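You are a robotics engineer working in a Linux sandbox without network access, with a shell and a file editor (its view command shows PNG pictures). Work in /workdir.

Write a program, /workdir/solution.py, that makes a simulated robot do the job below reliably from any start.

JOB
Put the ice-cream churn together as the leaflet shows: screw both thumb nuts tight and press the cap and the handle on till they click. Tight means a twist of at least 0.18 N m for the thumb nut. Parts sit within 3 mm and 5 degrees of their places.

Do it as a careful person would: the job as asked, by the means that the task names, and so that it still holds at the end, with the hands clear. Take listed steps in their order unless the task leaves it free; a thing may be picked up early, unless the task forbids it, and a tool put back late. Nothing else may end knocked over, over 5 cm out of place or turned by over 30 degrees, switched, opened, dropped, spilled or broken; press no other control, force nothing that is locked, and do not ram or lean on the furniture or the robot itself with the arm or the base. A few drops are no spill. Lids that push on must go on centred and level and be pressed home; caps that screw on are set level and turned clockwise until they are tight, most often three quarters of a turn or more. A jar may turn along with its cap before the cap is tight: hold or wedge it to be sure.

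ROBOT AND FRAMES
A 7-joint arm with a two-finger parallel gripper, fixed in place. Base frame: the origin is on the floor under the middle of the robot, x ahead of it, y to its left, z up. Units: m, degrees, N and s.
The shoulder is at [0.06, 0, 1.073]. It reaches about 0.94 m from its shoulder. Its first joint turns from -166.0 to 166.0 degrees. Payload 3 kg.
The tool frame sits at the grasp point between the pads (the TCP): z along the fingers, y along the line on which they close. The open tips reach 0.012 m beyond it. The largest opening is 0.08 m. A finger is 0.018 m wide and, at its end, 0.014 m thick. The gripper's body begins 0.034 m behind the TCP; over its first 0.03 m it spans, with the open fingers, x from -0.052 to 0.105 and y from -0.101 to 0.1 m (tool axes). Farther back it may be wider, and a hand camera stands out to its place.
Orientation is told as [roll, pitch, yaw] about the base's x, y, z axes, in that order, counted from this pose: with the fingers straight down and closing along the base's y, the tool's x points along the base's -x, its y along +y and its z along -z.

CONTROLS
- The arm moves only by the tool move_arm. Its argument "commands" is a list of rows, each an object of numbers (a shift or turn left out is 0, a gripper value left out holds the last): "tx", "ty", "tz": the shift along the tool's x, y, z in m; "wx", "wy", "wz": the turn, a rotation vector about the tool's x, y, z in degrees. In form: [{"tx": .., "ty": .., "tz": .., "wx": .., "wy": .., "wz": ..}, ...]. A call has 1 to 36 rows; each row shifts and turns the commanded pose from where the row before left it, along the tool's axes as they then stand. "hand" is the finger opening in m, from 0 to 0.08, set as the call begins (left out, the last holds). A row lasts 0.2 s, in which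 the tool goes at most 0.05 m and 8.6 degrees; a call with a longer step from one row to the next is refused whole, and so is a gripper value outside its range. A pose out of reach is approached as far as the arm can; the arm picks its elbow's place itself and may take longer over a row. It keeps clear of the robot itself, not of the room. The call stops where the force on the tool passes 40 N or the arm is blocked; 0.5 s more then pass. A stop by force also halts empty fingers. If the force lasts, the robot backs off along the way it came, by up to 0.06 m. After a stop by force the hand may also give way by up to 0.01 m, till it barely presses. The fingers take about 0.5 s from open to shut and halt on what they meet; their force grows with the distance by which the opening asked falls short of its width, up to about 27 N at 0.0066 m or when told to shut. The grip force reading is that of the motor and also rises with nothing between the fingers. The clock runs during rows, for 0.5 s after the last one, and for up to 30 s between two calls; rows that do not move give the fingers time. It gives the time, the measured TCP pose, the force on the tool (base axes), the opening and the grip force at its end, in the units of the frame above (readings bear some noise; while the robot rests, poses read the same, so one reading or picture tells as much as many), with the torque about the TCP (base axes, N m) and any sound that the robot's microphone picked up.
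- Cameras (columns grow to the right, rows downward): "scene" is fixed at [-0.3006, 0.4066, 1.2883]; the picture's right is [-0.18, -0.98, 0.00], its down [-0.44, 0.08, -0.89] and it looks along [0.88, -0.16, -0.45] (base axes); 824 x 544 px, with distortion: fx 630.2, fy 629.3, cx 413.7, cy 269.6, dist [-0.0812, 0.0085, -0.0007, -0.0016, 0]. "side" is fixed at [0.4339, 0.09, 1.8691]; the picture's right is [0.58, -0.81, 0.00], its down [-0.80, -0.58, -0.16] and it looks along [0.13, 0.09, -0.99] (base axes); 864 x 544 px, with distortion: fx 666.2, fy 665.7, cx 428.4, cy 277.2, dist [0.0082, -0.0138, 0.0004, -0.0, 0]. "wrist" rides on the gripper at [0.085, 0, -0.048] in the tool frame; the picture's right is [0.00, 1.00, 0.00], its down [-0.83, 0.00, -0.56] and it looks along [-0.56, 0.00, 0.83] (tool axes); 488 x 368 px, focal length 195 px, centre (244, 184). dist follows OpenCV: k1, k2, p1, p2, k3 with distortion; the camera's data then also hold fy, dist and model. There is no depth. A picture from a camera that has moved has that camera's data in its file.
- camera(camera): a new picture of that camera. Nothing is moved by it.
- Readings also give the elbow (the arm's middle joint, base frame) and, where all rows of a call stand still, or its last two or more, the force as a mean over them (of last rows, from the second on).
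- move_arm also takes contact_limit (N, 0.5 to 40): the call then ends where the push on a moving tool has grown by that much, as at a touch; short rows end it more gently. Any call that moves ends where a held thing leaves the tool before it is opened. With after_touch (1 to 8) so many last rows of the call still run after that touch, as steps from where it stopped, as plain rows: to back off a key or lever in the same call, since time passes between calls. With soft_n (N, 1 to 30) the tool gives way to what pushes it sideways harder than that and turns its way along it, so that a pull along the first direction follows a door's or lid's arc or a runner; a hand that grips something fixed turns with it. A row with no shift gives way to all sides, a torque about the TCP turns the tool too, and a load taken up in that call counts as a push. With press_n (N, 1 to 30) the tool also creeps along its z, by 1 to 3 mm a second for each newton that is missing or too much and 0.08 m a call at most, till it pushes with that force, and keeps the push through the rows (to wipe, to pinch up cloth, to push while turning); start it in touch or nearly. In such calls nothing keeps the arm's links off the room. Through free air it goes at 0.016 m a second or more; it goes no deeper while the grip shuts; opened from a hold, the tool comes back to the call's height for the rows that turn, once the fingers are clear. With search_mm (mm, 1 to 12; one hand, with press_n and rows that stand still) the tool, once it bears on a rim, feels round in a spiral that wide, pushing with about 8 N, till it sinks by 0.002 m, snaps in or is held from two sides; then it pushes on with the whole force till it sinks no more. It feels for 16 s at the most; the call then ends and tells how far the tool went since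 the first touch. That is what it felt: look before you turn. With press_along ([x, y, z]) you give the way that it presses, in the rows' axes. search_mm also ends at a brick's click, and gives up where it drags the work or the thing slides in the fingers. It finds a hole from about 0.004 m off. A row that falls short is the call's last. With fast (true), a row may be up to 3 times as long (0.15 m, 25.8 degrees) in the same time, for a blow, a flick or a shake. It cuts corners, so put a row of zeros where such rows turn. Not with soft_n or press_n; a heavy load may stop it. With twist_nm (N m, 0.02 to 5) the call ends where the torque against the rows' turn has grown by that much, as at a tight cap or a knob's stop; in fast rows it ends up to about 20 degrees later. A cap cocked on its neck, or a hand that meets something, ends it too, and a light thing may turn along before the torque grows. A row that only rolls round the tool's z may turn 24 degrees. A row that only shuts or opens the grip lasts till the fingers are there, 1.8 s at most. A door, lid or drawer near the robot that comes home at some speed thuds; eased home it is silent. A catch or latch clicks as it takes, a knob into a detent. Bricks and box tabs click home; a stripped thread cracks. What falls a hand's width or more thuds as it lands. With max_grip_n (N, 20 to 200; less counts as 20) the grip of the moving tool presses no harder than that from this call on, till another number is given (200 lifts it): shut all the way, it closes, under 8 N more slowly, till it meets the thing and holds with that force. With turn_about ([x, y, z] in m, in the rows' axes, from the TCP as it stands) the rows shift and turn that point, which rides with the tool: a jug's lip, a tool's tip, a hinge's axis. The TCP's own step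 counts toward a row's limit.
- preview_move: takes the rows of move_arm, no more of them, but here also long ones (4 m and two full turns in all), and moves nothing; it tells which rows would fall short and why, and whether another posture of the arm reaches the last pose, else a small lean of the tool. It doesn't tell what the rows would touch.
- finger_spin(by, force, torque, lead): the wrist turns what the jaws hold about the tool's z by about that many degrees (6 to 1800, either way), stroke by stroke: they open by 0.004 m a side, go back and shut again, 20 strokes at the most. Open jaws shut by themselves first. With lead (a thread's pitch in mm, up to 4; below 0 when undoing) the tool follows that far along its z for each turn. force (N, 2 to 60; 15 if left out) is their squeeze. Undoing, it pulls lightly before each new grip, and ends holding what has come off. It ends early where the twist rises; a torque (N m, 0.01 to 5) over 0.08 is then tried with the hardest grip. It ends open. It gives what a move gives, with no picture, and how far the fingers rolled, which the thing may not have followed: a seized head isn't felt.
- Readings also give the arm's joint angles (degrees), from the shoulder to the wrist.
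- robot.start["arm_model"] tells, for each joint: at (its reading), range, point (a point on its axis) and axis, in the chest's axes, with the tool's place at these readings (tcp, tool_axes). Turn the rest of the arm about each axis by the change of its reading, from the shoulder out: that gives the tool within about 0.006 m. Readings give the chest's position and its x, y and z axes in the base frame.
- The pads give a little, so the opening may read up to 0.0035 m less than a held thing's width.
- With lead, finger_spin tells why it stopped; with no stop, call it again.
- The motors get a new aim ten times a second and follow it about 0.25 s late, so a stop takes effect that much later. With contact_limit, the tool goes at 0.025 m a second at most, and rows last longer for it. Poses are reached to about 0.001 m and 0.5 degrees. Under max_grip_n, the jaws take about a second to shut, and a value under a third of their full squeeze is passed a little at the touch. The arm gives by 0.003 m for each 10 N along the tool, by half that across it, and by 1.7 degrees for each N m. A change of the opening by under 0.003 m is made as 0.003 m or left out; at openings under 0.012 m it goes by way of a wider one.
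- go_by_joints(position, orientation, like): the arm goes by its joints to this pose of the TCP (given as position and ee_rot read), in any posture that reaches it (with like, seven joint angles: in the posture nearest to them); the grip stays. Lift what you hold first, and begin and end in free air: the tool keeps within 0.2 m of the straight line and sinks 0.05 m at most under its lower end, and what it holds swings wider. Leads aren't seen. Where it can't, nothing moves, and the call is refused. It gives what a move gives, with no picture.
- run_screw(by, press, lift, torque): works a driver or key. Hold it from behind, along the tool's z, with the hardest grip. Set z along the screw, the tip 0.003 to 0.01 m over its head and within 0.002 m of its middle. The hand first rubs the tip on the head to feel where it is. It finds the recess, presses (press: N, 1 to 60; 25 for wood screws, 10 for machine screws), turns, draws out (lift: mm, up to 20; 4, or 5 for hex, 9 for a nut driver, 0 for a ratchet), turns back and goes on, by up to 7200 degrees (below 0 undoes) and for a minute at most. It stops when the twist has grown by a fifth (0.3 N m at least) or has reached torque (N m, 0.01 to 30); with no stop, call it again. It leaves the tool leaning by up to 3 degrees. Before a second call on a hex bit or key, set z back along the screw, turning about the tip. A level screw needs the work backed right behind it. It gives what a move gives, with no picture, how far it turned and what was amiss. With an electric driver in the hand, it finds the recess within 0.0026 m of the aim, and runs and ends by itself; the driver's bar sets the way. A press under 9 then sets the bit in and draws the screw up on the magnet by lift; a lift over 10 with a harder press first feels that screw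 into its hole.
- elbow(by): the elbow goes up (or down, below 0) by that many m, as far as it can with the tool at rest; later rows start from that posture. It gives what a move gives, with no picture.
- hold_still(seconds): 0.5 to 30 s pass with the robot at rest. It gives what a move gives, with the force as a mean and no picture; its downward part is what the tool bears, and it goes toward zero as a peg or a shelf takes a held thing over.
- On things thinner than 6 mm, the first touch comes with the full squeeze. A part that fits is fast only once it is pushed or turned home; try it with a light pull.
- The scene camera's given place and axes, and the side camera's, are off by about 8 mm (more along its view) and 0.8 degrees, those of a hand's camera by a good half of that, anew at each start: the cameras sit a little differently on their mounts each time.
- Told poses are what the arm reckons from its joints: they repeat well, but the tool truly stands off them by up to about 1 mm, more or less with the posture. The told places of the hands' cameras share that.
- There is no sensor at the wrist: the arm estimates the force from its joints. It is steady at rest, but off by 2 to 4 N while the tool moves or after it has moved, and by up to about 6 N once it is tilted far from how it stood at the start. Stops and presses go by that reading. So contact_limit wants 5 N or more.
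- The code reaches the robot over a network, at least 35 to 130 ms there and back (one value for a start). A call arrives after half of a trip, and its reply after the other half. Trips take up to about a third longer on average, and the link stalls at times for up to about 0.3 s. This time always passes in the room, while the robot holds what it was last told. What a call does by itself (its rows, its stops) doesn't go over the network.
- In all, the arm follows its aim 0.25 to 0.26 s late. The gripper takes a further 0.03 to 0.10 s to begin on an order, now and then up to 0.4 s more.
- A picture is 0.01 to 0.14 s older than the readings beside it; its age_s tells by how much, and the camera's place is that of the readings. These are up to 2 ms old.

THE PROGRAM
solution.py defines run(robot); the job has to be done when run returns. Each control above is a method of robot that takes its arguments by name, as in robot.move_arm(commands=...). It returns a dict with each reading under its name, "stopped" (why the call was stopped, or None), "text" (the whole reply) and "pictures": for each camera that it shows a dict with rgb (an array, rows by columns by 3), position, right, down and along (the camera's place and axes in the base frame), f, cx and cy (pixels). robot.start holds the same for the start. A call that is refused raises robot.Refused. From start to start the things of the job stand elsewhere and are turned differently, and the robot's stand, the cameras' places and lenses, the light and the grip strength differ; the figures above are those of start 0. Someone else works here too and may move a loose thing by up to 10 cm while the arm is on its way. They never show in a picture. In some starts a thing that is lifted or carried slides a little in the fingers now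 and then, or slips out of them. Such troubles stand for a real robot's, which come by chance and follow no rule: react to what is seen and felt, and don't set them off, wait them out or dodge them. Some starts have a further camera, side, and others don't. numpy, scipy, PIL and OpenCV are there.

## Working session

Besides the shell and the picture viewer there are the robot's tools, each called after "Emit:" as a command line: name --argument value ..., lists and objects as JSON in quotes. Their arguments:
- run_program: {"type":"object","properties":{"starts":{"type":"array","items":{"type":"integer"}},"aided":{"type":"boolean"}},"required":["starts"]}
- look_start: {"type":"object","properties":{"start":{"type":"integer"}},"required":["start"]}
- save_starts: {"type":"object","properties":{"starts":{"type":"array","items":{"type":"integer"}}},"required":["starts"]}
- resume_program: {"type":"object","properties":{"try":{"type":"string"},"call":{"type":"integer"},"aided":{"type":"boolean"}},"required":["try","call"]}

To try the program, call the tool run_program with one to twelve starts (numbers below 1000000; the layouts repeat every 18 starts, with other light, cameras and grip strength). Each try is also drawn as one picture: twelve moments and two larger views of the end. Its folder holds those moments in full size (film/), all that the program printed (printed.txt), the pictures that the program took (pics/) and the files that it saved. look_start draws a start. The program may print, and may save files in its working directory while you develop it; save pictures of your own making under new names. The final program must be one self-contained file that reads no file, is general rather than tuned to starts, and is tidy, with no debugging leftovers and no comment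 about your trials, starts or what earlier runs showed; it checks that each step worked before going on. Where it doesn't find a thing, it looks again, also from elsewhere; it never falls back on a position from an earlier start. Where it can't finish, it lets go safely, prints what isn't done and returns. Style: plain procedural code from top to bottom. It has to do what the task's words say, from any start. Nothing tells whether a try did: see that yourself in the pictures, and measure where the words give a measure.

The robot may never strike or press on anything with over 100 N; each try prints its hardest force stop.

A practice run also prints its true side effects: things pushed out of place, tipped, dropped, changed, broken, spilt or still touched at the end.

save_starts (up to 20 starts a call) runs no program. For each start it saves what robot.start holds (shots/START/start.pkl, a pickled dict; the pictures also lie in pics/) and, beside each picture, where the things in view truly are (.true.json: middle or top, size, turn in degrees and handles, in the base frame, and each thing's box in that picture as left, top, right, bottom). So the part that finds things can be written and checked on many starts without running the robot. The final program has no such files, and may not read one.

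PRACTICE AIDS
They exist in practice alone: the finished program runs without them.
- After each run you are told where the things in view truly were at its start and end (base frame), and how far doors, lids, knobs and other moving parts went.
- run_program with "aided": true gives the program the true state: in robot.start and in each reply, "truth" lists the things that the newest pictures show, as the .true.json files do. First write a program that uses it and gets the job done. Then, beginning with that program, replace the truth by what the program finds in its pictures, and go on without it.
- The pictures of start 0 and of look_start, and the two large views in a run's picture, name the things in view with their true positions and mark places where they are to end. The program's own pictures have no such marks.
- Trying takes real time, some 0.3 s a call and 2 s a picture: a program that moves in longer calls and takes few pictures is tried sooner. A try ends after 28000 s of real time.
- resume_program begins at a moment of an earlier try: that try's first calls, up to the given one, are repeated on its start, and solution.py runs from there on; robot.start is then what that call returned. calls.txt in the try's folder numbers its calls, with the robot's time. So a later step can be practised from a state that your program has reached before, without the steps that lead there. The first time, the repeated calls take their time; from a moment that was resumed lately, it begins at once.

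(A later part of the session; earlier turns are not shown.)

```bash
cd /workdir; cat src/a_geom.py src/b_parts.py src/c_vision.py
```

```text
"""Assemble the ice-cream churn in the leaflet's order.

Every part is measured by fitting its shape to the edges in the hand camera's pictures.
A part that lies on its side is stood up first. Each step is checked before the next one.
Poses are 4 x 4 matrices in the base frame; a part's origin is the middle of its underside.
"""
from functools import cache
from itertools import product

import cv2
import numpy as np
from numpy.linalg import inv, norm
from scipy.optimize import least_squares
from scipy.spatial.distance import cdist
from scipy.spatial.transform import Rotation

MM = 0.001
X, Y, UP = np.eye(3)
FINGERS_DOWN = np.diag([-1.0, 1.0, -1.0])


class Trouble(Exception):
    """A step did not go as planned."""


# ---------------------------------------------------------------- geometry

def unit(v):
    v = np.asarray(v, float)
    return v / np.maximum(norm(v, axis=-1, keepdims=True), 1e-12)


def turn(rotvec):
    return Rotation.from_rotvec(rotvec).as_matrix()


def about(axis, degrees):
    return turn(unit(axis) * np.radians(degrees))


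def pose(R=np.eye(3), p=(0, 0, 0)):
    T = np.eye(4)
    T[:3, :3], T[:3, 3] = R, p
    return T


def shifted(T, step):
    return pose(T[:3, :3], T[:3, 3] + step)


def apply(T, points):
    return np.asarray(points) @ T[:3, :3].T + T[:3, 3]


def angle(a, b):
    return float(np.degrees(np.arccos(np.clip(unit(a) @ unit(b), -1, 1))))


def heading(v):
    return float(np.degrees(np.arctan2(v[1], v[0])))


def wrap(degrees, period=360):
    return (degrees + period / 2) % period - period / 2


def swing(a, b):
    """The shortest turn that takes direction a to direction b."""
    axis = np.cross(a, b)
    if norm(axis) < 1e-9:
        axis = np.cross(a, [0.6, 0.8, 0.01])
    return about(axis, angle(a, b))


def hand_axes(yaw, lean=0.0):
    """Tool axes with the camera looking toward yaw; a positive lean lifts the camera."""
    return about(UP, yaw) @ about(Y, lean) @ FINGERS_DOWN


# ---------------------------------------------------------------- shapes (given in mm)

def lathe(profile, x=0.0, cut=False):
    """A body of revolution from its (radius, height) corners; with cut it is a hole."""
    corners = np.array(profile, float) * MM
    floor = corners[:, 1].min() - MM
    cells = np.round((corners - [0, floor]) * 1e4).astype(np.int32)
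    grid = np.zeros(cells.max(0)[::-1] + 12, np.uint8)
    cv2.fillPoly(grid, [cells], 1)
    grid = (cv2.dilate if cut else cv2.erode)(grid, np.ones((5, 5), np.uint8))
    return dict(corners=corners, at=X * x * MM, grid=grid > 0, floor=floor, cut=cut)


def rod(radius, z0, z1, x=0.0, cut=False):
    return lathe([(0, z0), (radius, z0), (radius, z1), (0, z1)], x, cut)


def block(x0, x1, y, z0, z1, cut=False):
    return dict(low=np.array([x0, -y, z0]) * MM, high=np.array([x1, y, z1]) * MM, cut=cut)


def inside(solids, points):
    hit = np.zeros(points.shape[:-1], bool)
    for s in solids:
        if "grid" in s:
            rows, columns = s["grid"].shape
            i = np.clip((points[..., 2] - s["floor"]) * 1e4, 0, rows - 1)
            j = np.minimum(np.hypot(points[..., 0] - s["at"][0], points[..., 1]) * 1e4, columns - 1)
            here = s["grid"][i.astype(int), j.astype(int)]
        else:
            skin = (-0.2 if s["cut"] else 0.2) * MM
            here = ((points > s["low"] + skin) & (points < s["high"] - skin)).all(-1)
        hit = hit & ~here if s["cut"] else hit | here
    return hit


def circle(radius, z, count):
    a = np.linspace(0, 2 * np.pi, count, endpoint=False)
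    return np.c_[radius * np.cos(a), radius * np.sin(a), np.full(count, z)]


def lattice(low, high, gap):
    ticks = [np.linspace(a, b, int(np.ceil((b - a) / gap)) + 1) for a, b in zip(low, high)]
    return np.stack(np.meshgrid(*ticks, indexing="ij"), -1).reshape(-1, len(ticks))


def surface(solids, gap):
    """Points all over the outside of the solids."""
    points = []
    for s in solids:
        if s["cut"]:
            continue
        if "grid" in s:
            for a, b in zip(s["corners"], np.roll(s["corners"], -1, 0)):
                for r, z in np.linspace(a, b, int(norm(b - a) / gap) + 1, endpoint=False):
                    points.append(circle(r, z, int(2 * np.pi * r / gap) + 1) + s["at"])
        else:
            p = lattice(s["low"], s["high"], gap)
            points.append(p[(np.isclose(p, s["low"]) | np.isclose(p, s["high"])).any(1)])
    return np.vstack(points)


def shape(solids, gap=3, is_round=False):
    cloud = surface(solids, gap * MM)
    low, high = cloud.min(0), cloud.max(0)
    return dict(solids=solids, cloud=cloud, bulk=cloud, middle=(low + high) / 2,
                size=norm(high - low), low=low, high=high, round=is_round)


def board(half_width, peg_x, peg_y, peg_radius, peg_height):
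    """A board; its top counts as floor, so only its upper edge and its peg are obstacles."""
    part = shape([block(-half_width, half_width, 129.6, 0, 9.8)], 3)
    edge = part["cloud"][np.isclose(abs(part["cloud"]), part["high"]) @ [1, 1, 2] > 2]
    foot = np.array([peg_x, peg_y, 10]) * MM
    peg = surface([rod(peg_radius, 0, peg_height)], 3 * MM) + foot
    return dict(part, bulk=np.vstack([edge, peg]), peg=peg, foot=foot)


STUD_X = 98 * MM
PIN_X = 61 * MM
SHAPES = {
    "tub": shape([lathe([(0, 0), (79, 0), (86.8, 110), (75.9, 110), (68.7, 14), (0, 14)]),
                  lathe([(49, 14), (56.4, 14), (56.4, 21), (49, 21)]),
                  block(86.7, 109.2, 13.1, 71, 151.7), rod(3.9, 151.7, 177.2, 98),
                  block(-109.2, -86.7, 13.1, 71, 151.7), rod(3.9, 151.7, 177.2, -98)], 5),
    "can": shape([lathe([(0, 0), (48, 0), (48, 112), (45.4, 112), (45.4, 4), (0, 4)])], 5, True),
    "dasher": shape([rod(5.9, 0, 156), block(-3.9, 3.9, 3.9, 156, 176), rod(3.5, 176, 185),
                     block(34.7, 42.2, 2.6, 17, 93), block(-42.2, -34.7, 2.6, 17, 93)]),
    "lid": shape([lathe([(6.5, 8), (49, 8), (49, 0), (52.4, 0), (52.4, 7.6), (51, 12), (15.9, 12),
                         (15.9, 29), (6.5, 29)])], 4, True),
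    "bridge": shape([block(-112.8, 112.8, 18.8, 0, 12), rod(9.6, 0, 12, cut=True),
                     rod(4.5, 0, 12, 98, cut=True), rod(4.5, 0, 12, -98, cut=True)], 4),
    "nut": shape([lathe([(4.1, 0), (8.1, 0), (8.1, 5.4), (13.8, 5.4), (13.8, 16), (4.1, 16)])],
                 2.5, True),
    "bush": shape([lathe([(6.5, 0), (8.1, 0), (9.3, 2.5), (9.3, 10.4), (14, 10.4), (14, 21),
                          (6.5, 21)])], 2.5, True),
    "crank": shape([block(-11.8, 11.8, 11.8, 0, 18), block(11.8, 70.6, 7.8, 0, 9.6),
                    rod(4.3, 9.6, 29.6, 61), block(-4.2, 4.2, 4.2, 0, 18, cut=True)]),
    "cap": shape([lathe([(3.8, 0), (9.6, 0), (9.6, 14), (5, 17), (0, 17), (0, 10), (3.8, 10)])],
                 2.5, True),
    "handle": shape([lathe([(4.6, 0), (9.1, 0), (13.3, 37.8), (7.8, 43.8), (0, 43.8), (0, 20),
                            (4.6, 20)])], 2.5, True),
    "wide board": board(119.7, 70, -30, 4, 10),
    "narrow board": board(109.7, -45, 75, 11, 14),
    "leaflet": shape([block(-210, 210, 1, 0, 327)], 8),
    "bench": shape([block(-600, 600, 400, -1, 0)], 100),
}


# ---------------------------------------------------------------- fitting shapes to pictures

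MOUNT = {"error": np.eye(4)}


def make_view(picture, tool, width):
    """A picture with what is needed to measure in it."""
    told = pose(np.c_[picture["right"], picture["down"], picture["along"]], picture["position"])
    lab = cv2.cvtColor(picture["rgb"].astype(np.float32) / 255, cv2.COLOR_RGB2Lab)
    r, g, b = cv2.split(np.log(cv2.GaussianBlur(np.float32(picture["rgb"]), (0, 0), 0.6) + 8))
    view = dict(told=told, tool=tool, width=width, rgb=picture["rgb"], f=picture["f"],
                tints=np.dstack([r - g, b - g, g]),
                centre=np.array([picture["cx"], picture["cy"]]) - 0.5,
                lab=cv2.GaussianBlur(lab * np.float32([2, 2.5, 2.5]), (0, 0), 0.5))
    return mounted(view)


def mounted(view):
    """Set the view's camera on its measured mount, and mask the hand in the picture."""
    view["T"] = view["told"] @ MOUNT["error"]
    free = np.ones(view["rgb"].shape[:2], np.uint8)
    for low, high in hand_boxes(view["width"])[:FINGER_BOXES + 1]:
        corners = lattice(low - MM, high + MM, 1.0)
        corners[:, 2] = np.maximum(corners[:, 2], -0.045)
        outline = cv2.convexHull(np.int32(project(view, apply(view["tool"], corners))))
        cv2.fillConvexPoly(free, outline, 0)
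    view["free"] = free > 0
    return view


def project(view, points):
    local = (points - view["T"][:3, 3]) @ view["T"][:3, :3]
    return local[..., :2] / np.maximum(local[..., 2:], 5 * MM) * view["f"] + view["centre"]


def rays(view, pixels):
    flat = (np.asarray(pixels, float) - view["centre"]) / view["f"]
    return unit(np.c_[flat, np.ones(len(flat))] @ view["T"][:3, :3].T)


def in_sight(view, pixels):
    rows, columns = view["free"].shape
    ok = (pixels > 3).all(-1) & (pixels[..., 0] < columns - 4) & (pixels[..., 1] < rows - 4)
    ok[ok] = view["free"][pixels[ok][:, 1].astype(int), pixels[ok][:, 0].astype(int)]
    return ok


def sample(image, pixels):
    return cv2.remap(image, pixels.astype(np.float32), None, cv2.INTER_CUBIC,
                     borderMode=cv2.BORDER_REPLICATE)


def contour(solids, eye, gap):
    """Points and directions along the solids' creases, and their outlines as seen from eye."""
    points, directions, lines = [], [], []
    for s in solids:
        if "grid" in s:
            ex, ey, ez = eye - s["at"]
            for (r0, z0), (r1, z1) in zip(s["corners"], np.roll(s["corners"], -1, 0)):
                if r0 > 0:
                    ring = circle(r0, z0, max(8, int(2 * np.pi * r0 / gap)))
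                    points.append(ring + s["at"])
                    directions.append(np.c_[-ring[:, 1], ring[:, 0], 0 * ring[:, 2]] / r0)
                if z0 == z1 or r0 + r1 == 0 or s["cut"]:
                    continue
                graze = (r0 + (r1 - r0) * (ez - z0) / (z1 - z0)) / (np.hypot(ex, ey) + 1e-9)
                for side in (1, -1) if abs(graze) < 1 else ():
                    a = np.arctan2(ey, ex) + side * np.arccos(graze)
                    out = np.array([np.cos(a), np.sin(a), 0])
                    lines.append((s["at"] + r0 * out + z0 * UP, s["at"] + r1 * out + z1 * UP))
        else:
            for k in range(3):
                for bits in range(8):
                    upper = np.array([bits & 1, bits & 2, bits & 4], bool)
                    if not upper[k]:
                        a = np.where(upper, s["high"], s["low"])
                        lines.append((a, np.where(np.arange(3) == k, s["high"], a)))
    for a, b in lines:
        n = int(norm(b - a) / gap + 0.5)
        points.append(a + np.outer((np.arange(n) + 0.5) / max(n, 1), b - a))
        directions.append(np.tile(unit(b - a), (n, 1)))
    return np.vstack(points), np.vstack(directions)


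def hidden(kind, T, points, eye):
    """Which points the part at T hides from the eye."""
    part = SHAPES[kind]
    points, eye = apply(inv(T), points) - part["middle"], apply(inv(T), eye) - part["middle"]
    way = unit(eye - points)
    nearest = -(points * way).sum(1)
    half = np.sqrt(np.maximum(part["size"] ** 2 / 4 - (points ** 2).sum(1) + nearest ** 2, 0))
    first, last = np.maximum(nearest - half, 0), nearest + half
    near = last > first
    steps = np.linspace(first[near], last[near], int(min(part["size"] / MM, 130)), axis=1)
    result = np.zeros(len(points), bool)
    result[near] = inside(part["solids"], (points + part["middle"])[near, None]
                          + way[near, None] * steps[..., None]).any(1)
    return result


def seen_edges(kind, T, view, others):
    """The part's edge points that the view shows, in the part's own frame."""
    eye = view["T"][:3, 3]
    distance = norm(eye - apply(T, SHAPES[kind]["middle"]))
    gap = max(2.5 * distance / view["f"], SHAPES[kind]["size"] / 70)
    points, directions = contour(SHAPES[kind]["solids"], apply(inv(T), eye), gap)
    world = apply(T, points)
    ok = in_sight(view, project(view, world))
    for other, where in [(kind, T), *others]:
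        ok[ok] = ~hidden(other, where, world[ok], eye)
    return points[ok], directions[ok]


def find_edges(view, points, directions, T, span):
    """For each edge point: how far across it the picture's edge lies, and how clear that is."""
    world = apply(T, points)
    pixels = project(view, world)
    along = unit(project(view, world + 0.1 * MM * directions @ T[:3, :3].T) - pixels)
    across = np.c_[along[:, 1], -along[:, 0]]
    ticks = np.arange(-span - 1.5, span + 1.51, 0.5)
    line = pixels[:, None] + ticks[:, None] * across[:, None]
    colours = sum(sample(view["lab"], line + k * along[:, None]) for k in (-1, 0, 1)) / 3
    slope = norm(colours[:, 2:] - colours[:, :-2], axis=2)
    before, here, after, ticks = slope[:, :-2], slope[:, 1:-1], slope[:, 2:], ticks[2:-2]
    clear = (here >= after) * (here > before) * (here > 2.5) * here / (here + 10)
    best = np.arange(len(here)), (clear * np.exp(-0.5 * (ticks / (0.6 * span)) ** 2)).argmax(1)
    bend = np.minimum(before[best] - 2 * here[best] + after[best], -1e-6)
    offset = (ticks[best[1]] + 0.25 * (before[best] - after[best]) / bend) * (clear[best] > 0)
    local = (world - view["T"][:3, 3]) @ view["T"][:3, :3]
    gain = np.c_[across, -(across * local[:, :2]).sum(1) / local[:, 2]] * view["f"] / local[:, 2:]
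    return world, gain @ view["T"][:3, :3].T, offset, clear[best]


def robust_step(J, offset, weight, span, damping, bias=0.0):
    step = np.zeros(J.shape[1])
    for _ in range(4):
        k = weight / (1 + ((offset - J @ step) / (0.25 * span)) ** 2)
        step = np.linalg.solve(J.T @ (k[:, None] * J) + np.diag(damping), J.T @ (k * offset) - bias)
    return step


ANY_WAY = np.eye(6)
UPRIGHT = np.eye(6)[[0, 1, 2, 5]]
SLIDING = np.eye(6)[[0, 1, 5]]


def fit(kind, T, views, spans=(6, 4, 2.5, 1.5, 1.5), freedom=ANY_WAY, others=()):
    """Move the part's pose till its edges lie on those in the views; gives pose and score.

    The rows of freedom are the shifts and turns (about the part's middle) that are allowed.
    """
    damping = freedom ** 2 @ [1e4, 1e4, 1e4, 2, 2, 2]
    for span in spans:
        edges = [(view, *seen_edges(kind, T, view, others)) for view in views]
        edges = [e for e in edges if len(e[1])]
        if sum(len(e[1]) for e in edges) < 12:
            return T, 0.0
        for _ in range(3):
            found = [find_edges(*e, T, span) for e in edges]
            world, gain, offset, weight = map(np.concatenate, zip(*found))
            middle = apply(T, SHAPES[kind]["middle"])
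            J = np.c_[gain, np.cross(world - middle, gain)] @ freedom.T
            step = robust_step(J, offset, weight, span, damping) @ freedom
            R = turn(step[3:])
            T = pose(R, middle + step[:3] - R @ middle) @ T
    return T, float(np.mean(weight * np.exp(-0.5 * (offset / 0.7) ** 2)))


# ---------------------------------------------------------------- the camera's mount

def matched_features(views):
    """Pairs of pixels that show the same spot in two views."""
    sift = cv2.SIFT_create(contrastThreshold=0.015, enable_precise_upscale=True)
    features = []
    for view in views:
        mask = cv2.erode(np.uint8(view["free"]), np.ones((41, 41), np.uint8))
        keys, codes = sift.detectAndCompute(cv2.cvtColor(view["rgb"], cv2.COLOR_RGB2GRAY), mask)
        if len(keys) > 10:
            features.append((view, np.array([k.pt for k in keys]), codes))
    pairs = []
    for i, (a, spots_a, codes_a) in enumerate(features):
        for b, spots_b, codes_b in features[:i]:
            good = [m for m, n in cv2.BFMatcher().knnMatch(codes_a, codes_b, k=2)
                    if m.distance < 0.72 * n.distance]
            if len(good) > 5 and norm(a["T"][:3, 3] - b["T"][:3, 3]) > 0.03:
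                pairs.append((a, b, spots_a[[m.queryIdx for m in good]],
                              spots_b[[m.trainIdx for m in good]]))
    return pairs


def ray_gaps(a, b, spots_a, spots_b):
    """By how many pixels the rays through matched spots miss each other."""
    u, v, base = rays(a, spots_a), rays(b, spots_b), unit(b["T"][:3, 3] - a["T"][:3, 3])
    scale = np.hypot(norm(np.cross(base, u), axis=1), norm(np.cross(base, v), axis=1))
    return a["f"] * (np.cross(u, v) @ base) / scale


def mount_from_features(views, pairs):
    def gaps(x):
        MOUNT["error"] = pose(turn(x[3:]), x[:3])
        for view in views:
            view["T"] = view["told"] @ MOUNT["error"]
        return np.concatenate([ray_gaps(*pair) for pair in pairs])

    x = np.zeros(6)
    for scale in (3.0, 1.0, 0.3):
        x = least_squares(gaps, x, loss="cauchy", f_scale=scale, x_scale=[MM] * 3 + [3 * MM] * 3).x
    return int((abs(gaps(x)) < 0.7).sum())


def mount_from_tub(views, T):
    """Refine the mount and the tub's pose together; gives that pose."""
    for span in (3, 2, 1.5, 1.5, 1.5):
        blocks = []
        for view in views:
            points, directions = seen_edges("tub", T, view, ())
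            if len(points):
                world, gain, offset, weight = find_edges(view, points, directions, T, span)
                R, eye = view["T"][:3, :3], view["T"][:3, 3]
                J = np.c_[gain, np.cross(world - T[:3, 3], gain)[:, 2],
                          -gain @ R, -np.cross(world - eye, gain) @ R]
                blocks.append((J, offset, weight))
        step = robust_step(*map(np.concatenate, zip(*blocks)), span, np.full(10, 100.0))
        T = pose(turn(UP * step[3]) @ T[:3, :3], T[:3, 3] + step[:3])
        MOUNT["error"] = MOUNT["error"] @ pose(turn(step[7:]), step[4:7])
        for view in views:
            mounted(view)
    return T
```

```bash
cd /workdir; kill -- -3755; cat src/d_arm.py src/e_clear.py src/f_travel.py
```

```text
# ---------------------------------------------------------------- the arm

ARM = {}
NOW = {}
HEARD = []


def note(reply):
    R = Rotation.from_euler("xyz", reply["ee_rot"], degrees=True).as_matrix() @ FINGERS_DOWN
    NOW.update(tool=pose(R, reply["position"]), joints=np.array(reply["joint angles"]),
               width=reply["gripper_width"], reply=reply)
    HEARD.extend(line for line in reply["text"].splitlines() if line.startswith("heard"))
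    return reply


def learn_arm(start):
    model = start["arm_model"]
    chest = pose(np.array(start["chest axes"]).T, start["chest position"])
    ARM.update(at=np.array(model["at"]), range=np.array(model["range"]),
               point=apply(chest, model["point"]), axis=unit(model["axis"]) @ chest[:3, :3].T,
               tool=chest @ pose(np.array(model["tool_axes"]).T, model["tcp"]))
    note(start)


def forward(joints):
    """The tool's pose, and a point and the axis of each joint."""
    T, points, axes = np.eye(4), [], []
    turns = turn(ARM["axis"] * np.radians(joints - ARM["at"])[:, None])
    for p, a, R in zip(ARM["point"], ARM["axis"], turns):
        points.append(apply(T, p))
        axes.append(T[:3, :3] @ a)
        T = T @ pose(R, p - R @ p)
    return T @ ARM["tool"], np.array(points), np.array(axes)


def solve(T, joints, settle=0.0):
    """Joint angles near the given ones that reach T, or None; settle draws the elbow upward."""
    q = np.array(joints, float)
    low, high = ARM["range"].T
    for i in range(50):
        F, points, axes = forward(q)
        spin = Rotation.from_matrix(T[:3, :3] @ F[:3, :3].T).as_rotvec()
        error = np.r_[T[:3, 3] - F[:3, 3], 0.3 * spin]
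        J = np.c_[np.cross(axes, F[:3, 3] - points), 0.3 * axes].T
        back = J.T @ inv(J @ J.T + 1e-4 * np.eye(6))
        pull = -np.radians(q) * [0, 0, settle, 0, 0, 0, 0] * (i < 20)
        step = np.degrees(back @ error + pull - back @ J @ pull)
        q = np.clip(q + step * min(1, 20 / max(abs(step).max(), 1e-9)), low + 6, high - 6)
        if abs(step).max() < 0.05:
            break
    return q if norm(error) < 1 * MM else None


def bearing(point):
    return heading(point - ARM["point"][0])


def posture(T):
    """An elbow-up posture for the tool pose T, or None."""
    base = bearing(T[:3, 3])
    middle = ARM["range"][6].mean()
    roll = middle + wrap(base - (heading(T[:3, 1]) - 90) - middle)
    return solve(T, [base, 20, 0, 110, 0, 50, roll], settle=0.5)


def rows_to(T, step=0.04, degrees=8.0):
    """Rows for a straight way from the tool's pose to T; each makes up for the last's rounding."""
    start = reached = NOW["tool"]
    spin = Rotation.from_matrix(start[:3, :3].T @ T[:3, :3]).as_rotvec()
    shift = T[:3, 3] - start[:3, 3]
    count = int(max(1, np.ceil(norm(shift) / step), np.ceil(np.degrees(norm(spin)) / degrees)))
    rows = []
    for k in np.arange(1, count + 1) / count:
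        rest = inv(reached) @ pose(start[:3, :3] @ turn(spin * k), start[:3, 3] + shift * k)
        t = rest[:3, 3].round(4)
        w = Rotation.from_matrix(rest[:3, :3]).as_rotvec(degrees=True).round(1)
        reached = reached @ pose(turn(np.radians(w)), t)
        rows.append(dict(zip(("tx", "ty", "tz", "wx", "wy", "wz"), [*t.tolist(), *w.tolist()])))
    return rows


def move(robot, T, step=0.04, degrees=8.0, **options):
    """Go straight to T; tells whether the way was free."""
    rows = rows_to(T, step, degrees)
    for i in range(0, len(rows), 36):
        if note(robot.move_arm(commands=rows[i:i + 36], **options))["stopped"]:
            return False
    return True


def by_joints(robot, T, joints):
    rpy = Rotation.from_matrix(T[:3, :3] @ FINGERS_DOWN).as_euler("xyz", degrees=True)
    try:
        reply = robot.go_by_joints(position=T[:3, 3].tolist(), orientation=rpy.tolist(),
                                   like=joints.tolist())
    except robot.Refused:
        return False
    return not note(reply)["stopped"]



# ---------------------------------------------------------------- keeping clear

WORLD = {}
HELD = {}
ROOM = {"table": 0.74, "walls": [], "clutter": np.zeros((0, 3))}
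FINGER_BOXES = 6
CORNERS = lattice([0, 0, 0], [1, 1, 1], 1.0)
BOARDS = ("wide board", "narrow board")


def kind_of(name):
    return name.rstrip(" 12")


def cloud_of(name, T=None):
    return apply(WORLD[name] if T is None else T, SHAPES[kind_of(name)]["bulk"])


def middle_of(name):
    return apply(WORLD[name], SHAPES[kind_of(name)]["middle"])


def obstacles(*skipped):
    """Points on everything but the skipped things and what the hand holds."""
    return np.vstack([ROOM["clutter"]] + [cloud_of(name) for name in WORLD
                                          if name not in skipped and name not in HELD])


def hand_boxes(width):
    """The hand as boxes in the tool frame: fingers, palm, and what is mounted behind it."""
    w = width / MM / 2
    finger = [(9, w, w + 14, -9, 12), (10, w + 7, w + 21, -22, -9), (11, w + 12, w + 27, -35, -22)]
    boxes = [((-x, y0, z0), (x, y1, z1)) for x, y0, y1, z0, z1 in finger]
    boxes += [((-x, -y1, z0), (x, -y0, z1)) for x, y0, y1, z0, z1 in finger]
    boxes += [((-23, -103, -60), (23, 103, -35)), ((-32, -104, -112), (32, 116, -60)),
              ((-53, -25, -88), (-23, 25, -46)), ((72, -17, -92), (112, 17, -46)),
              ((23, -10, -105), (75, 10, -70)), ((-46, -80, -165), (75, 46, -108))]
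    return np.array(boxes) * MM


def floor_under(points, margin=MM):
    """The height of the table or the board under each point."""
    height = np.full(points.shape[:-1], ROOM["table"])
    for board in BOARDS:
        if board in WORLD:
            top = SHAPES[board]["high"]
            over = (abs(apply(inv(WORLD[board]), points)[..., :2]) < top[:2] + margin).all(-1)
            height[over] = ROOM["table"] + top[2]
    return height


def room_gap(points):
    """How far each point is from the floor under it and from the walls."""
    gap = points[..., 2] - floor_under(points)
    for spot, outward in ROOM["walls"]:
        gap = np.minimum(gap, (points - spot) @ outward - 10 * MM)
    return gap


def box_gaps(boxes, T, points):
    """The distance from each box (given in the frame T) to the nearest point, up to 3 cm."""
    local = T[:3, :3].T @ (points - T[:3, 3]).T
    low, high = boxes[:, 0, :, None], boxes[:, 1, :, None]
    local = local[:, ((local > low.min(0) - 0.03) & (local < high.max(0) + 0.03)).all(0)]
    outside = np.maximum(np.maximum(low - local, local - high), 0)
    return np.sqrt((outside ** 2).sum(1).min(1, initial=0.03 ** 2))


def hand_gap(tool, width, points, first=0):
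    """The room round the hand (from its first box on); behind the fingers 3 mm don't count."""
    boxes = hand_boxes(width)
    corners = boxes[:, :1] + CORNERS * (boxes[:, 1:] - boxes[:, :1])
    gaps = room_gap(apply(tool, corners)).min(1)
    if gaps[first:].min() > 0:
        gaps = np.minimum(gaps, box_gaps(boxes, tool, points))
    gaps[FINGER_BOXES:] -= 3 * MM
    return gaps[first:].min()


def load_gap(tool, points):
    """The room round the thing in the hand."""
    gap = 0.03
    for name, grip in HELD.items():
        part = SHAPES[kind_of(name)]
        gap = min(box_gaps(np.array([[part["low"], part["high"]]]), tool @ grip, points)[0],
                  room_gap(apply(tool @ grip, part["cloud"][::5])).min())
    return gap


def arm_gap(joints, points):
    """The room round the forearm and the wrist."""
    _, origins, axes = forward(joints)
    forearm = np.linspace(origins[3], origins[5], 7)
    forearm += np.outer([0, 0, 0.03, 0.05, 0.06, 0.07, 0.075], axes[5])
    balls = np.vstack([forearm, origins[5], origins[6] - 0.11 * axes[6]])
    return min(cdist(points[::5], balls).min(initial=1.0), room_gap(balls).min()) - 0.055


def between(A, B, gap=0.01):
    """Poses along the straight way from A to B."""
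    spin = Rotation.from_matrix(A[:3, :3].T @ B[:3, :3]).as_rotvec()
    shift = B[:3, 3] - A[:3, 3]
    count = int((norm(shift) + 0.12 * norm(spin)) / gap) + 2
    return [pose(A[:3, :3] @ turn(spin * k), A[:3, 3] + k * shift) for k in np.linspace(0, 1, count)]


def way_gap(tools, points):
    return min(min(hand_gap(T, NOW["width"], points), load_gap(T, points)) for T in tools)


# ---------------------------------------------------------------- getting about and looking

EYE = np.array([0.085, 0, -0.048])


def back(tool, distance):
    return shifted(tool, -distance * tool[:3, 2])


def joint_way_is_clear(start, end, points):
    steps = np.linspace(start, end, int(abs(end - start).max() / 3) + 3)
    for joints in steps[np.argsort(abs(np.linspace(-1, 1, len(steps))))]:
        if way_gap([forward(joints)[0]], points) < 0.02 or arm_gap(joints, points) < 0.01:
            return False
    return True


def way_out(tool, lift, inward, points):
    """The pose over the tool's, drawn toward the middle of the work, if the way there is free."""
    toward = unit((ROOM["middle"] - tool[:3, 3]) * [1, 1, 0])
    T = shifted(tool, lift * (UP + inward * toward))
    least = min(way_gap([tool], points) - MM, 5 * MM)
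    return T if way_gap(between(tool, T, 0.015), points) > least else None


def travel(robot, goal):
    """Bring the tool to goal: straight where that is free, else up, across and down."""
    points, here = obstacles(), NOW["tool"]
    joints = posture(goal)
    if joints is None or way_gap([goal], points) < 2 * MM:
        raise Trouble("a pose is out of reach")
    if abs(joints - NOW["joints"]).max() < 25 and way_gap(between(here, goal), points) > 0.01:
        return go(robot, goal)

    @cache
    def stop(at_goal, lift, inward):
        T = way_out(goal if at_goal else here, lift, inward, points)
        return T, None if T is None else posture(T) if at_goal else solve(T, NOW["joints"])

    exits = [(0, 0), *product((0.04, 0.08, 0.13, 0.2, 0.28, 0.38), (0, 0.5, 1))]
    for up, down in sorted(product(exits, exits), key=lambda w: sum(h * (1 + k) for h, k in w)):
        (A, start), (B, end) = stop(False, *up), stop(True, *down)
        if start is not None and end is not None and joint_way_is_clear(start, end, points):
            if up[0]:
                go(robot, A)
            if not by_joints(robot, B, end):
                raise Trouble("the arm was stopped on its way")
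            return go(robot, goal)
    raise Trouble("no free way was found")


def go(robot, goal, step=0.03, **options):
    if not move(robot, goal, step, **options):
        raise Trouble("the hand was stopped: %s" % NOW["reply"]["stopped"])


def set_hand(robot, width):
    note(robot.move_arm(commands=[{}], hand=float(width)))


def snap(robot):
    note(robot.hold_still(seconds=0.5))
    picture = robot.camera(camera="wrist")["pictures"]["wrist"]
    return make_view(picture, NOW["tool"], NOW["width"])


def strain(joints):
    """How awkward a posture is; 0 for an easy one."""
    low, high = ARM["range"].T
    ends = np.maximum(20 - np.minimum(joints - low, high - joints), 0).sum()
    return (ends + 3 * max(joints[3] - 152, 0) + max(45 - joints[3], 0)
            + max(abs(joints[4]) - 50, 0)) / 20


def fits_arm(tool, points):
    """The strain of reaching the tool pose, or None where the arm can't."""
    joints = posture(tool)
    if joints is None or joints[3] > 163 or joints[3] < 30 or arm_gap(joints, points) < 0.01:
        return None
    return strain(joints)


def screened(eye, point, points):
    """Whether any of the points stands between the eye and the point."""
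    way = unit(eye - point)
    along = (points - point) @ way
    across = norm(points - point - np.outer(along, way), axis=1)
    return bool(((along > 0.02) & (along < norm(eye - point)) & (across < 0.012)).any())


def look_at(robot, point, distance, earlier=(), subject=""):
    """A view of the point from a free pose, and from another side than the earlier views."""
    points, screens = obstacles(), obstacles(subject)
    sides = [unit(view["T"][:3, 3] - point) for view in earlier]
    options = []
    for more in (0, 0.04, 0.09, 0.16):
        for lean in (0, -15, 15, 30, 45):
            for yaw in range(0, 360, 30):
                tool = back(pose(hand_axes(yaw, lean), point), distance + more)
                side = apply(tool, EYE) - point
                alike = sum(max(50 - angle(side, other), 0) for other in sides)
                turning = abs(wrap(yaw + 90 - heading(NOW["tool"][:3, 1])))
                options.append((20 * more + abs(lean) / 30 + alike / 10 + turning / 200, tool))
    best, least = None, np.inf
    for cost, tool in sorted(options, key=lambda option: option[0]):
        if cost >= least:
            break
        if way_gap([tool], points) > 0.02:
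            effort = fits_arm(tool, points)
            if effort is not None:
                cost += effort + 4 * screened(apply(tool, EYE), point, screens)
                if cost < least:
                    best, least = tool, cost
    if best is None:
        raise Trouble("there is no place to look from")
    travel(robot, best)
    return snap(robot)


def neighbours(name, T):
    """The things that may hide the named one at T, as (kind, pose)."""
    middle = apply(T, SHAPES[kind_of(name)]["middle"])
    return [(kind_of(other), WORLD[other]) for other in WORLD
            if other not in (name, "leaflet", *BOARDS, *HELD)
            and norm(middle_of(other) - middle) < 0.04 + 1.2 * SHAPES[kind_of(other)]["size"]]
```

```bash
cd /workdir; cat src/g_find.py src/h_plan.py
```

```text
# ---------------------------------------------------------------- searching the bench

CELL = 3 * MM

# kind: log of red/green, blue/green and brightness against the room's, and how much each varies
COLOURS = {
    "tub": ((0.3, -0.3, -0.4), (0.08, 0.12, 0.5)),
    "can": ((-0.02, 0.03, -0.4), (0.08, 0.1, 0.7)),
    "dasher": ((-0.02, 0.02, 0), (0.1, 0.12, 0.7)),
    "lid": ((0.02, -0.12, 0.3), (0.05, 0.06, 0.3)),
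    "bridge": ((-0.57, -0.26, -0.3), (0.18, 0.13, 0.6)),
    "nut": ((0.23, -0.85, -0.3), (0.12, 0.3, 0.5)),
    "bush": ((-0.02, 0.03, 0.5), (0.06, 0.07, 0.3)),
    "crank": ((1.0, -0.09, -1.0), (0.3, 0.13, 0.7)),
    "cap": ((0.18, -1.3, 0.2), (0.1, 0.35, 0.4)),
    "handle": ((0.19, -0.32, 0), (0.07, 0.12, 0.35)),
    "wide board": ((-0.1, 0.1, -0.3), (0.06, 0.06, 0.4)),
    "narrow board": ((-0.1, 0.1, -0.3), (0.06, 0.06, 0.4)),
}

# kind: the tilts that it may rest at, and the step and the range of the headings tried, in degrees
STANCES = {
    "tub": ((0,), 4, 90), "bench": ((0,), 1, 24), "leaflet": ((-36,), 3, 45),
    "wide board": ((0,), 3, 45), "narrow board": ((0,), 3, 45),
    "can": ((0, 12), 90, 180), "lid": ((0, 12, 180), 90, 180), "dasher": ((0,), 10, 90),
    "bridge": ((0,), 6, 90), "crank": ((0, 35, -35, 90, -90), 15, 180),
    "nut": ((0, 25, 50, 90, 130, 155, 180), 45, 180), "bush": ((0, 30, 90, 180), 45, 180),
    "cap": ((0, 30, 90, 150, 180), 45, 180), "handle": ((0, 65, 86, 105, 180), 30, 180),
}
FLAT_ON_TABLE = ("tub", "leaflet", "bench", *BOARDS)


def likeness(kind, tint):
    """From 0 to 1, how well the tints go with the kind's colour."""
    usual, spread = np.float32(COLOURS.get(kind, ((0, 0, 0), (np.inf,) * 3)))
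    return np.exp(-0.5 * (((tint - ROOM["tint"] - usual) / spread) ** 2 @ np.ones(3, np.float32)))


def edge_pixels(view, mask):
    """Pixels on edges, the direction of the edge and its clearness."""
    smooth = cv2.GaussianBlur(view["lab"], (0, 0), 0.7)
    slope = (cv2.Sobel(smooth, cv2.CV_32F, 1, 0) + 1j * cv2.Sobel(smooth, cv2.CV_32F, 0, 1)) / 8
    slope = np.sqrt((slope ** 2).sum(2))
    edges = cv2.Canny(np.int16(slope.real * 50), np.int16(slope.imag * 50), 70, 110, L2gradient=True)
    rows, columns = np.nonzero((edges > 0) & mask)
    slope = slope[rows, columns]
    return np.c_[columns, rows], unit(np.c_[-slope.imag, slope.real]), abs(slope) / (abs(slope) + 3)


def open_pixels(view, sought):
    """The pixels that look down on the bench and show none of the things found so far."""
    size = view["free"].shape
    pixels = np.argwhere(np.ones((size[0] // 4, size[1] // 4)))[:, ::-1] * 4
    steep = np.uint8(rays(view, pixels)[:, 2] < -0.45).reshape(size[0] // 4, -1)
    mask = cv2.resize(steep, size[::-1]) & view["free"]
    for name in set(WORLD) - {sought, *BOARDS, *HELD}:
        points = cloud_of(name)
        points = points[(points - view["T"][:3, 3]) @ view["T"][:3, 2] > 0.02]
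        if len(points):
            cv2.fillConvexPoly(mask, cv2.convexHull(np.int32(project(view, points))), 0)
    return mask > 0


def chart(views, frame, half_size, sought):
    """Maps of what the views show at a height over the table: edges, and a kind's colour."""
    corner = frame @ pose(p=[-half_size[0], -half_size[1], 0])
    size = tuple(int(2 * half / CELL) for half in half_size)
    masks = [open_pixels(view, sought) for view in views]
    edges = [edge_pixels(view, mask) for view, mask in zip(views, masks)]
    likes = [likeness(kind_of(sought), view["tints"]) * mask for view, mask in zip(views, masks)]

    def cell_to_pixel(view, height):
        lens = np.array([[view["f"], 0, view["centre"][0]], [0, view["f"], view["centre"][1]], [0, 0, 1]])
        T = inv(view["T"]) @ shifted(corner, height * UP)
        return lens @ T[:3, [0, 1, 3]] * [CELL, CELL, 1]

    def laid_flat(images, height):
        return sum(cv2.warpPerspective(np.float32(image), cell_to_pixel(view, height), size,
                                       flags=cv2.INTER_LINEAR | cv2.WARP_INVERSE_MAP)
                   for view, image in zip(views, images))

    @cache
    def edge_map(height):
        field = np.zeros(size[::-1], complex)
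        for view, (pixels, along, clear) in zip(views, edges):
            ends = [np.c_[p, np.ones(len(p))] @ inv(cell_to_pixel(view, height)).T for p in (pixels, pixels + along)]
            a, b = (end[:, :2] / end[:, 2:] for end in ends)
            ok = (a >= 0).all(1) & (a < np.array(size) - 1).all(1)
            way = (b - a)[ok] @ [1, 1j]
            np.add.at(field, tuple(np.int32(a[ok] + 0.5).T[::-1]), clear[ok] * way ** 2 / abs(way))
        field = 3 * cv2.GaussianBlur(np.dstack([field.real, field.imag]), (0, 0), 1.2)
        return cv2.split(np.float32(field / (laid_flat(masks, height) + 0.5)[..., None]))

    @cache
    def colour_map(height):
        return laid_flat(likes, height) / (laid_flat(masks, height) + 0.5)

    return dict(corner=corner, edge_map=edge_map, colour_map=colour_map, views=views)


def resting(kind, R, spot=(0, 0, 0)):
    """The pose of a part turned by R that rests with its middle over the spot."""
    part = SHAPES[kind]
    return pose(R, spot - (R @ part["middle"]) * [1, 1, 0] - UP * (part["cloud"] @ R[2]).min())


def add_shifted(total, image, shift, weight):
    """total[cell] += weight * image[cell + shift]"""
    dx, dy = np.int32(np.round(shift[:2] / CELL))
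    rows, columns = total.shape
    if abs(dx) < columns and abs(dy) < rows:
        total[max(0, -dy):rows - max(0, dy), max(0, -dx):columns - max(0, dx)] += (
            np.float32(weight) * image[max(0, dy):rows - max(0, -dy), max(0, dx):columns - max(0, -dx)])


def match_map(maps, kind, T, lift):
    """For each cell, how well the part would fit there when turned as T."""
    part, eye = SHAPES[kind], apply(T, SHAPES[kind]["middle"]) + [0.01, 0.02, 1]
    points, directions = contour(part["solids"], apply(inv(T), eye), part["size"] / 14)
    points, ways = apply(T, points), directions @ T[:3, :3].T
    ok = (abs(ways[:, 2]) < 0.9) & ~hidden(kind, T, points, eye)
    total = np.zeros_like(maps["edge_map"](0)[0])
    for point, way in zip(points[ok], unit(ways[ok, :2]) @ [1, 1j]):
        real, imaginary = maps["edge_map"](round((point[2] + lift) / 0.008) * 0.008)
        add_shifted(total, real, point, (way ** 2).real / ok.sum())
        add_shifted(total, imaginary, point, (way ** 2).imag / ok.sum())
    if kind not in COLOURS:
        return total
    top = apply(T, surface(part["solids"], part["size"] / 9))
    top = top[~hidden(kind, T, top, eye) & (top[:, 2] > 0.9 * np.median(top[:, 2]))]
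    top = top[::len(top) // 30 + 1]
    colour = np.zeros_like(total)
    for point in top:
        add_shifted(colour, maps["colour_map"](round(np.median(top[:, 2]) + lift, 2)), point, 1 / len(top))
    return np.maximum(total + 0.1, 0) * colour


def candidates(maps, kind, turns, count, allowed):
    """The likeliest poses of the kind among the given turns of it, at the allowed spots."""
    size = maps["edge_map"](0)[0].shape
    cells = np.argwhere(np.ones(size))[:, ::-1] * CELL
    spots = apply(maps["corner"], np.c_[cells, np.zeros(len(cells))])
    lifts = (floor_under(spots) - ROOM["table"]).reshape(size).round(3) * (kind not in FLAT_ON_TABLE)
    poses = [resting(kind, R) for R in turns]
    matches = np.array([sum(match_map(maps, kind, T, lift) * (lifts == lift) for lift in np.unique(lifts))
                        for T in poses])
    best, found = matches.max(0) * allowed(spots).reshape(size), []
    while len(found) < count and best.max() > 0:
        row, column = np.unravel_index(best.argmax(), size)
        T = poses[matches[:, row, column].argmax()]
        found.append(maps["corner"] @ shifted(T, [column * CELL, row * CELL, lifts[row, column]]))
        cv2.circle(best, (int(column), int(row)), 7, -1, -1)
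    return found


def stances(kind):
    """Turns that cover the ways in which a thing of this kind may stand, lean or lie."""
    tilts, step, limit = STANCES[kind]
    yaws = ROOM["right"] + np.arange(-limit, limit, step)
    if not SHAPES[kind]["round"]:
        return [about(UP, yaw) @ about(X, tilt) for tilt in tilts for yaw in yaws]
    return [about(UP, yaw) @ about(Y, tilt) for tilt in tilts for yaw in (yaws if tilt % 180 else [0])]


def shown(view, kind, T, others):
    """The points of the part's surface that the view shows, and their share of its near side."""
    cloud, eye = SHAPES[kind]["cloud"], view["T"][:3, 3]
    points = apply(T, cloud[::len(cloud) // 150 + 1])
    points = points[~hidden(kind, T, points, eye)]
    ok = in_sight(view, project(view, points))
    for other, where in others:
        ok[ok] = ~hidden(other, where, points[ok], eye)
    return points[ok], ok.sum() / max(len(ok), 1)


def best_views(views, kind, T, others, count=5):
    """The views that show the part best."""
    middle = apply(T, SHAPES[kind]["middle"])
    worth = [shown(view, kind, T, others)[1] / norm(view["T"][:3, 3] - middle) for view in views]
    return [views[i] for i in np.argsort(worth)[::-1][:count] if worth[i] > 0.3 * max(worth)]


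def tints_at(view, points):
    pixels = project(view, points)
    columns, rows = np.int32(pixels[in_sight(view, pixels)] + 0.5).T
    return view["tints"][rows, columns]


def plausibility(kind, T, views, others):
    """From 0 to 1: the part has its colour, its bore is dark and it rests on the floor."""
    likes, bright_bores = [0.0], []
    for view in views:
        tints = tints_at(view, shown(view, kind, T, others)[0])
        likes += list(likeness(kind, tints))
        mouth = tints_at(view, T[None, :3, 3])
        if kind in ("cap", "handle") and len(tints) and len(mouth):
            if angle(view["T"][:3, 3] - T[:3, 3], -T[:3, 2]) < 70:
                bright_bores.append(mouth[0, 2] > np.median(tints[:, 2]) - 0.1)
    cloud = apply(T, SHAPES[kind]["cloud"][::3])
    sunk = (floor_under(cloud, -4 * MM) - cloud[:, 2]).max() * (kind not in FLAT_ON_TABLE)
    afloat = (cloud[:, 2] - floor_under(cloud, 4 * MM)).min()
    return (np.mean(likes) ** 0.3 * (0.75 if bright_bores and all(bright_bores) else 1)
            * np.interp(sunk, [1.5 * MM, 8 * MM], [1, 0.5]) * np.interp(afloat, [2 * MM, 4 * MM], [1, 0.85]))


def best_fit(kind, guesses, views, others, freedom=ANY_WAY):
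    """Fit from every guess, going on with the better ones only: (pose, score) of the best."""
    for spans, kept in (((5,), 12), ((4, 2.5), 4), ((2.5, 1.5, 1.5, 1.5), 1)):
        fits = [fit(kind, T, views, spans, freedom, others) for T in guesses]
        fits = [(T, float(score * plausibility(kind, T, views, others))) for T, score in fits]
        fits = sorted(fits, key=lambda f: -f[1])[:kept]
        guesses = [T for T, _ in fits]
    return fits[0]


def post_score(T, views):
    """How green the views are where a tub at T has its posts."""
    spots = apply(T, lattice([-STUD_X, 0, 0.08], [STUD_X, 0, 0.14], 0.01))
    spots = spots[norm((spots - T[:3, 3])[:, :2], axis=1) > 0.097]
    return sum(likeness("bridge", tints_at(view, spots)).sum() for view in views)


def guesses_at(kind, T, views):
    """The poses that a thing seen roughly at T may have."""
    if kind == "tub":
        T = fit(kind, T, views, (14, 10, 6, 4), SLIDING)[0]
    spot = apply(T, SHAPES[kind]["middle"])
    spot[2] = ROOM["table"] if kind in FLAT_ON_TABLE else floor_under(spot[None])[0]
    guesses = [resting(kind, R, spot) for R in stances(kind)]
    if kind == "tub":
        return sorted(guesses, key=lambda guess: post_score(guess, views))[-6:]
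    if SHAPES[kind]["round"] or kind == "dasher":
        return guesses
    return [guess for guess in guesses
            if abs(wrap(heading(guess[:3, 0]) - heading(T[:3, 0]), 180)) < 1.1 * STANCES[kind][1]]


def may_lie_at(name, spots):
    """Which of the spots are on the bench and not taken by something else."""
    ok = np.ones(len(spots), bool)
    if "bench" in ROOM:
        ok = (abs(apply(inv(ROOM["bench"]), spots)[:, :2]) < SHAPES["bench"]["high"][:2] + 0.01).all(1)
    for other in set(WORLD) - {name, *HELD}:
        if name in BOARDS or other not in BOARDS and name != "bench":
            outline = cv2.convexHull(np.int32(cloud_of(other)[:, :2] / MM))[:, 0] * MM
            sides = np.roll(outline, -1, 0) - outline
            inward = np.c_[-sides[:, 1], sides[:, 0]]
            close = norm((spots - middle_of(other))[:, :2], axis=1) < SHAPES[kind_of(other)]["size"]
            ok[close] &= (spots[close, :2] @ inward.T < (outline * inward).sum(1)).any(1)
    return ok


def recognise(name, T, views):
    """The (pose, score) of the named thing, seen roughly at T, whichever way it lies."""
    kind, others = kind_of(name), neighbours(name, T)
    views = best_views(views, kind, T, others)
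    if not views:
        return T, 0.0
    freedom = SLIDING if kind in FLAT_ON_TABLE else ANY_WAY
    guesses = guesses_at(kind, T, views) + [T] * (kind != "tub")
    T, score = best_fit(kind, guesses, views, others, freedom)
    if SHAPES[kind]["round"]:
        ends = np.linspace(0.6, 1.5, 7) * SHAPES[kind]["high"][2]
        flipped = [T @ pose(about(X, 180), end * UP) for end in ends]
        T, score = max((T, score), best_fit(kind, flipped, views, others), key=lambda f: f[1])
    return T, score


def search(name, views, centre, reach, count=5):
    """Look for the named thing in the views, round the centre; gives the best (pose, score)."""
    kind = kind_of(name)
    span = reach + SHAPES[kind]["size"] / 2
    maps = chart(views, pose(p=[*centre[:2], ROOM["table"]]), (span, span), name)
    turns = [R for R in stances(kind) if not 0.1 < abs(R[2, 2]) < 0.99 or kind == "leaflet"]

    def allowed(spots):
        return (norm((spots - centre)[:, :2], axis=1) < reach) & may_lie_at(name, spots)

    finds = [recognise(name, T, views) for T in candidates(maps, kind, turns, count, allowed)]
    if not finds:
        return None, 0.0
    return recognise(name, max(finds, key=lambda find: find[1])[0], views)


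# ---------------------------------------------------------------- choosing how to hold a part

# kind: (width between the pads, spots to take it by, rolls round its axis, steepest grip), mm and degrees
GRIPS = {
    "can": (3, [(0, 46.7, 104)], (0, 180), 40),
    "dasher": (7.8, [(0, 0, 169.5)], (0, 90, 180, 270), 60),
    "lid": (31.8, [(0, 0, 22)], (0,), 60),
    "bridge": (37.6, [(x, 0, 7) for x in (-20, 20, -35, 35, -50, 50)], (0, 180), 40),
    "nut": (27.6, [(0, 0, 10.7)], (0,), 50),
    "bush": (28, [(0, 0, 16)], (0,), 45),
    "crank": (23.6, [(0, 0, 11)], (0, 180), 45),
    "cap": (19.2, [(0, 0, 8)], (0,), 75),
    "handle": (26, [(0, 0, 35)], (0,), 75),
}
APPROACH = 0.05
LEAST_GAP = 1.2 * MM


def levelled(T):
    """A round part's pose, spun so that its y axis is level."""
    y = np.cross(UP, T[:3, 2]) if angle(T[:3, 2], UP) % 180 > 0.01 else Y
    return pose(np.c_[np.cross(unit(y), T[:3, 2]), unit(y), T[:3, 2]], T[:3, 3])


def spun(T, degrees):
    return T @ pose(about(UP, degrees))


def grip_options(name, steepest, skews):
    """(cost, form of the grip, tool pose to take the part, tool pose in its frame), cheapest first.

    A grip with a skew meets the part's faces at an angle and turns the part as it shuts.
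    """
    kind, options = kind_of(name), []
    spots, rolls = GRIPS[kind][1:3]
    spins = range(0, 360, 15) if SHAPES[kind]["round"] else (0,)
    for spin, roll, skew in product(spins, rolls, skews):
        T = spun(WORLD[name], spin)
        for slant in range(-steepest, steepest + 1, 5):
            axes, askew = hand_axes(roll, slant), pose(about(X, skew))
            R = T[:3, :3] @ axes @ askew[:3, :3]
            sideways, lean = abs(angle(R[:, 1], UP) - 90), angle(R[:, 2], -UP)
            if sideways > 25 or lean > 56:
                continue
            for spot, (dx, dz) in product(spots, lattice([-6, 0], [6, 9], 3)):
                cost = (abs(slant) / 15 + (lean / 40) ** 2 + sideways / 15 + abs(spot[0]) / 40
                        + (dx ** 2 + (dz - 3) ** 2) / 40 + abs(skew) / 8)
                hold, offset = pose(axes, np.array(spot) * MM), pose(p=[-dx * MM, 0, -dz * MM])
                options.append((cost, (roll, slant, spot, dx, dz), T @ hold @ askew @ offset, hold @ offset))
    return sorted(options, key=lambda option: option[0])


def near(points, centre, reach):
    return points[norm(points - centre, axis=1) < reach]


def opening_cost(tool, width, points, with_part):
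    """The widest opening with which the hand gets in and out at the tool pose: (cost, opening)."""
    for cost, play in ((0, 16), (0.4, 10), (1.5, 6)):
        opening = (width + play) * MM
        gap = hand_gap(tool, opening, points)
        way = between(tool, back(tool, APPROACH), 0.015)
        if gap > LEAST_GAP and all(hand_gap(T, opening, with_part) > LEAST_GAP for T in way):
            return cost + max(0, 3 - gap / MM) / 3, opening
    return None


def hold_rater(name, where, rise):
    """A function that rates a tool pose for taking or leaving the part there: (cost, opening)."""
    width, far, efforts = GRIPS[kind_of(name)][0], obstacles(name), {}
    points = near(far, where[:3, 3], 0.33)
    with_part = np.vstack([points, cloud_of(name, where)])

    def effort(tool):
        key = (*tool[:3, :2].round(2).flat, *(tool[:3, 3] / 0.02).round())
        if key not in efforts:
            efforts[key] = fits_arm(tool, far)
        return np.inf if efforts[key] is None else efforts[key]

    def rate(tool):
        room = effort(tool) < np.inf and opening_cost(tool, width, points, with_part)
        top = shifted(tool, rise * UP)
        if not room or any(hand_gap(T, width * MM, points) < LEAST_GAP for T in between(tool, top, 0.02)):
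            return np.inf, None
        tight = max(0, 1 - hand_gap(tool, room[1], points, FINGER_BOXES) / 0.01)
        return room[0] + 2 * tight + max(map(effort, (tool, top, back(tool, APPROACH)))), room[1]

    return rate


def plan_move(name, lift, goals, rise, steepest, skews=(0,)):
    """How to take the part and leave it at one of the goal poses, or None.

    It is lifted straight up by lift, and lowered from rise over the goal.
    """
    if SHAPES[kind_of(name)]["round"]:
        WORLD[name] = levelled(WORLD[name])
    rate_taking, rate_leaving = hold_rater(name, WORLD[name], lift), hold_rater(name, goals[0], rise)
    leaving, plan, least, patience = {}, None, np.inf, 60
    for cost, form, take, grip in grip_options(name, steepest, skews):
        if cost + 0.3 >= least or patience == 0:
            break
        if form in leaving and cost + leaving[form][0] >= least:
            continue
        take_cost, opening = rate_taking(take)
        patience -= plan is not None
        if cost + take_cost >= least:
            continue
        if form not in leaving:
            leaving[form] = min(((*rate_leaving(goal @ grip), goal) for goal in goals), key=lambda r: r[0])
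        leave_cost, release, goal = leaving[form]
        if cost + take_cost + leave_cost < least:
            least = cost + take_cost + leave_cost
            plan = dict(take=take, opening=opening, grip=inv(grip), lift=lift, goal=goal, rise=rise,
                        release=release, cost=least)
    return plan


def free_spot(name):
    """A spot on a board with room all round it, within easy reach."""
    things = [cloud_of(other)[::3] for other in WORLD if other not in (name, *BOARDS)]
    things += [apply(WORLD[board], SHAPES[board]["peg"]) for board in BOARDS if board in WORLD]
    spots = []
    for board in set(BOARDS) & set(WORLD):
        high = SHAPES[board]["high"]
        inset = [0.035 + SHAPES[kind_of(name)]["size"] / 2] * 2 + [0]
        inner = np.maximum(high - inset, MM)
        spots.append(apply(WORLD[board], lattice(inner * [-1, -1, 1], inner, 0.02)))
    if not spots:
        raise Trouble("there is no free place to put a part down")
    spots = np.vstack(spots)
    room = cdist(spots, np.vstack(things + [ROOM["clutter"]])).min(1)
    reach = norm((spots - ARM["point"][0])[:, :2], axis=1)
    return spots[np.argmax(np.minimum(room, 0.15) - 0.3 * abs(reach - 0.53))]


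def plan_restanding(name, lift):
    """How to put the part down in the open: upright, or else on its side for a second turn."""
    kind, spot = kind_of(name), free_spot(name)
    tilts = [0, 8, -8, 16, -16]
    if angle(WORLD[name][:3, 2], UP) > 45:
        tilts += [90, -90, 100, -100, 110, -110]
    for tilt in tilts:
        goals = [resting(kind, about(UP, yaw) @ about(Y, tilt), spot) for yaw in range(0, 360, 45)]
        plan = plan_move(name, lift, goals, 0.03, 180, (0,) if SHAPES[kind]["round"] else (0, -12, 12, -24, 24))
        if plan:
            return plan
    raise Trouble("the %s can't be taken where it lies" % name)


def upright_hand(point, width, name):
    """The easiest pose with the fingers straight down at the point, on the named part."""
    points, options = obstacles(name), []
    for yaw in range(0, 360, 15):
        tool = pose(hand_axes(yaw), point)
        effort = fits_arm(tool, points)
        if effort is not None and hand_gap(tool, width, points) > LEAST_GAP:
            options.append((effort + abs(posture(tool)[6] - ARM["range"][6].mean()) / 100, yaw))
    if not options:
        raise Trouble("the hand can't get at the %s" % name)
    return pose(hand_axes(min(options)[1]), point)
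```

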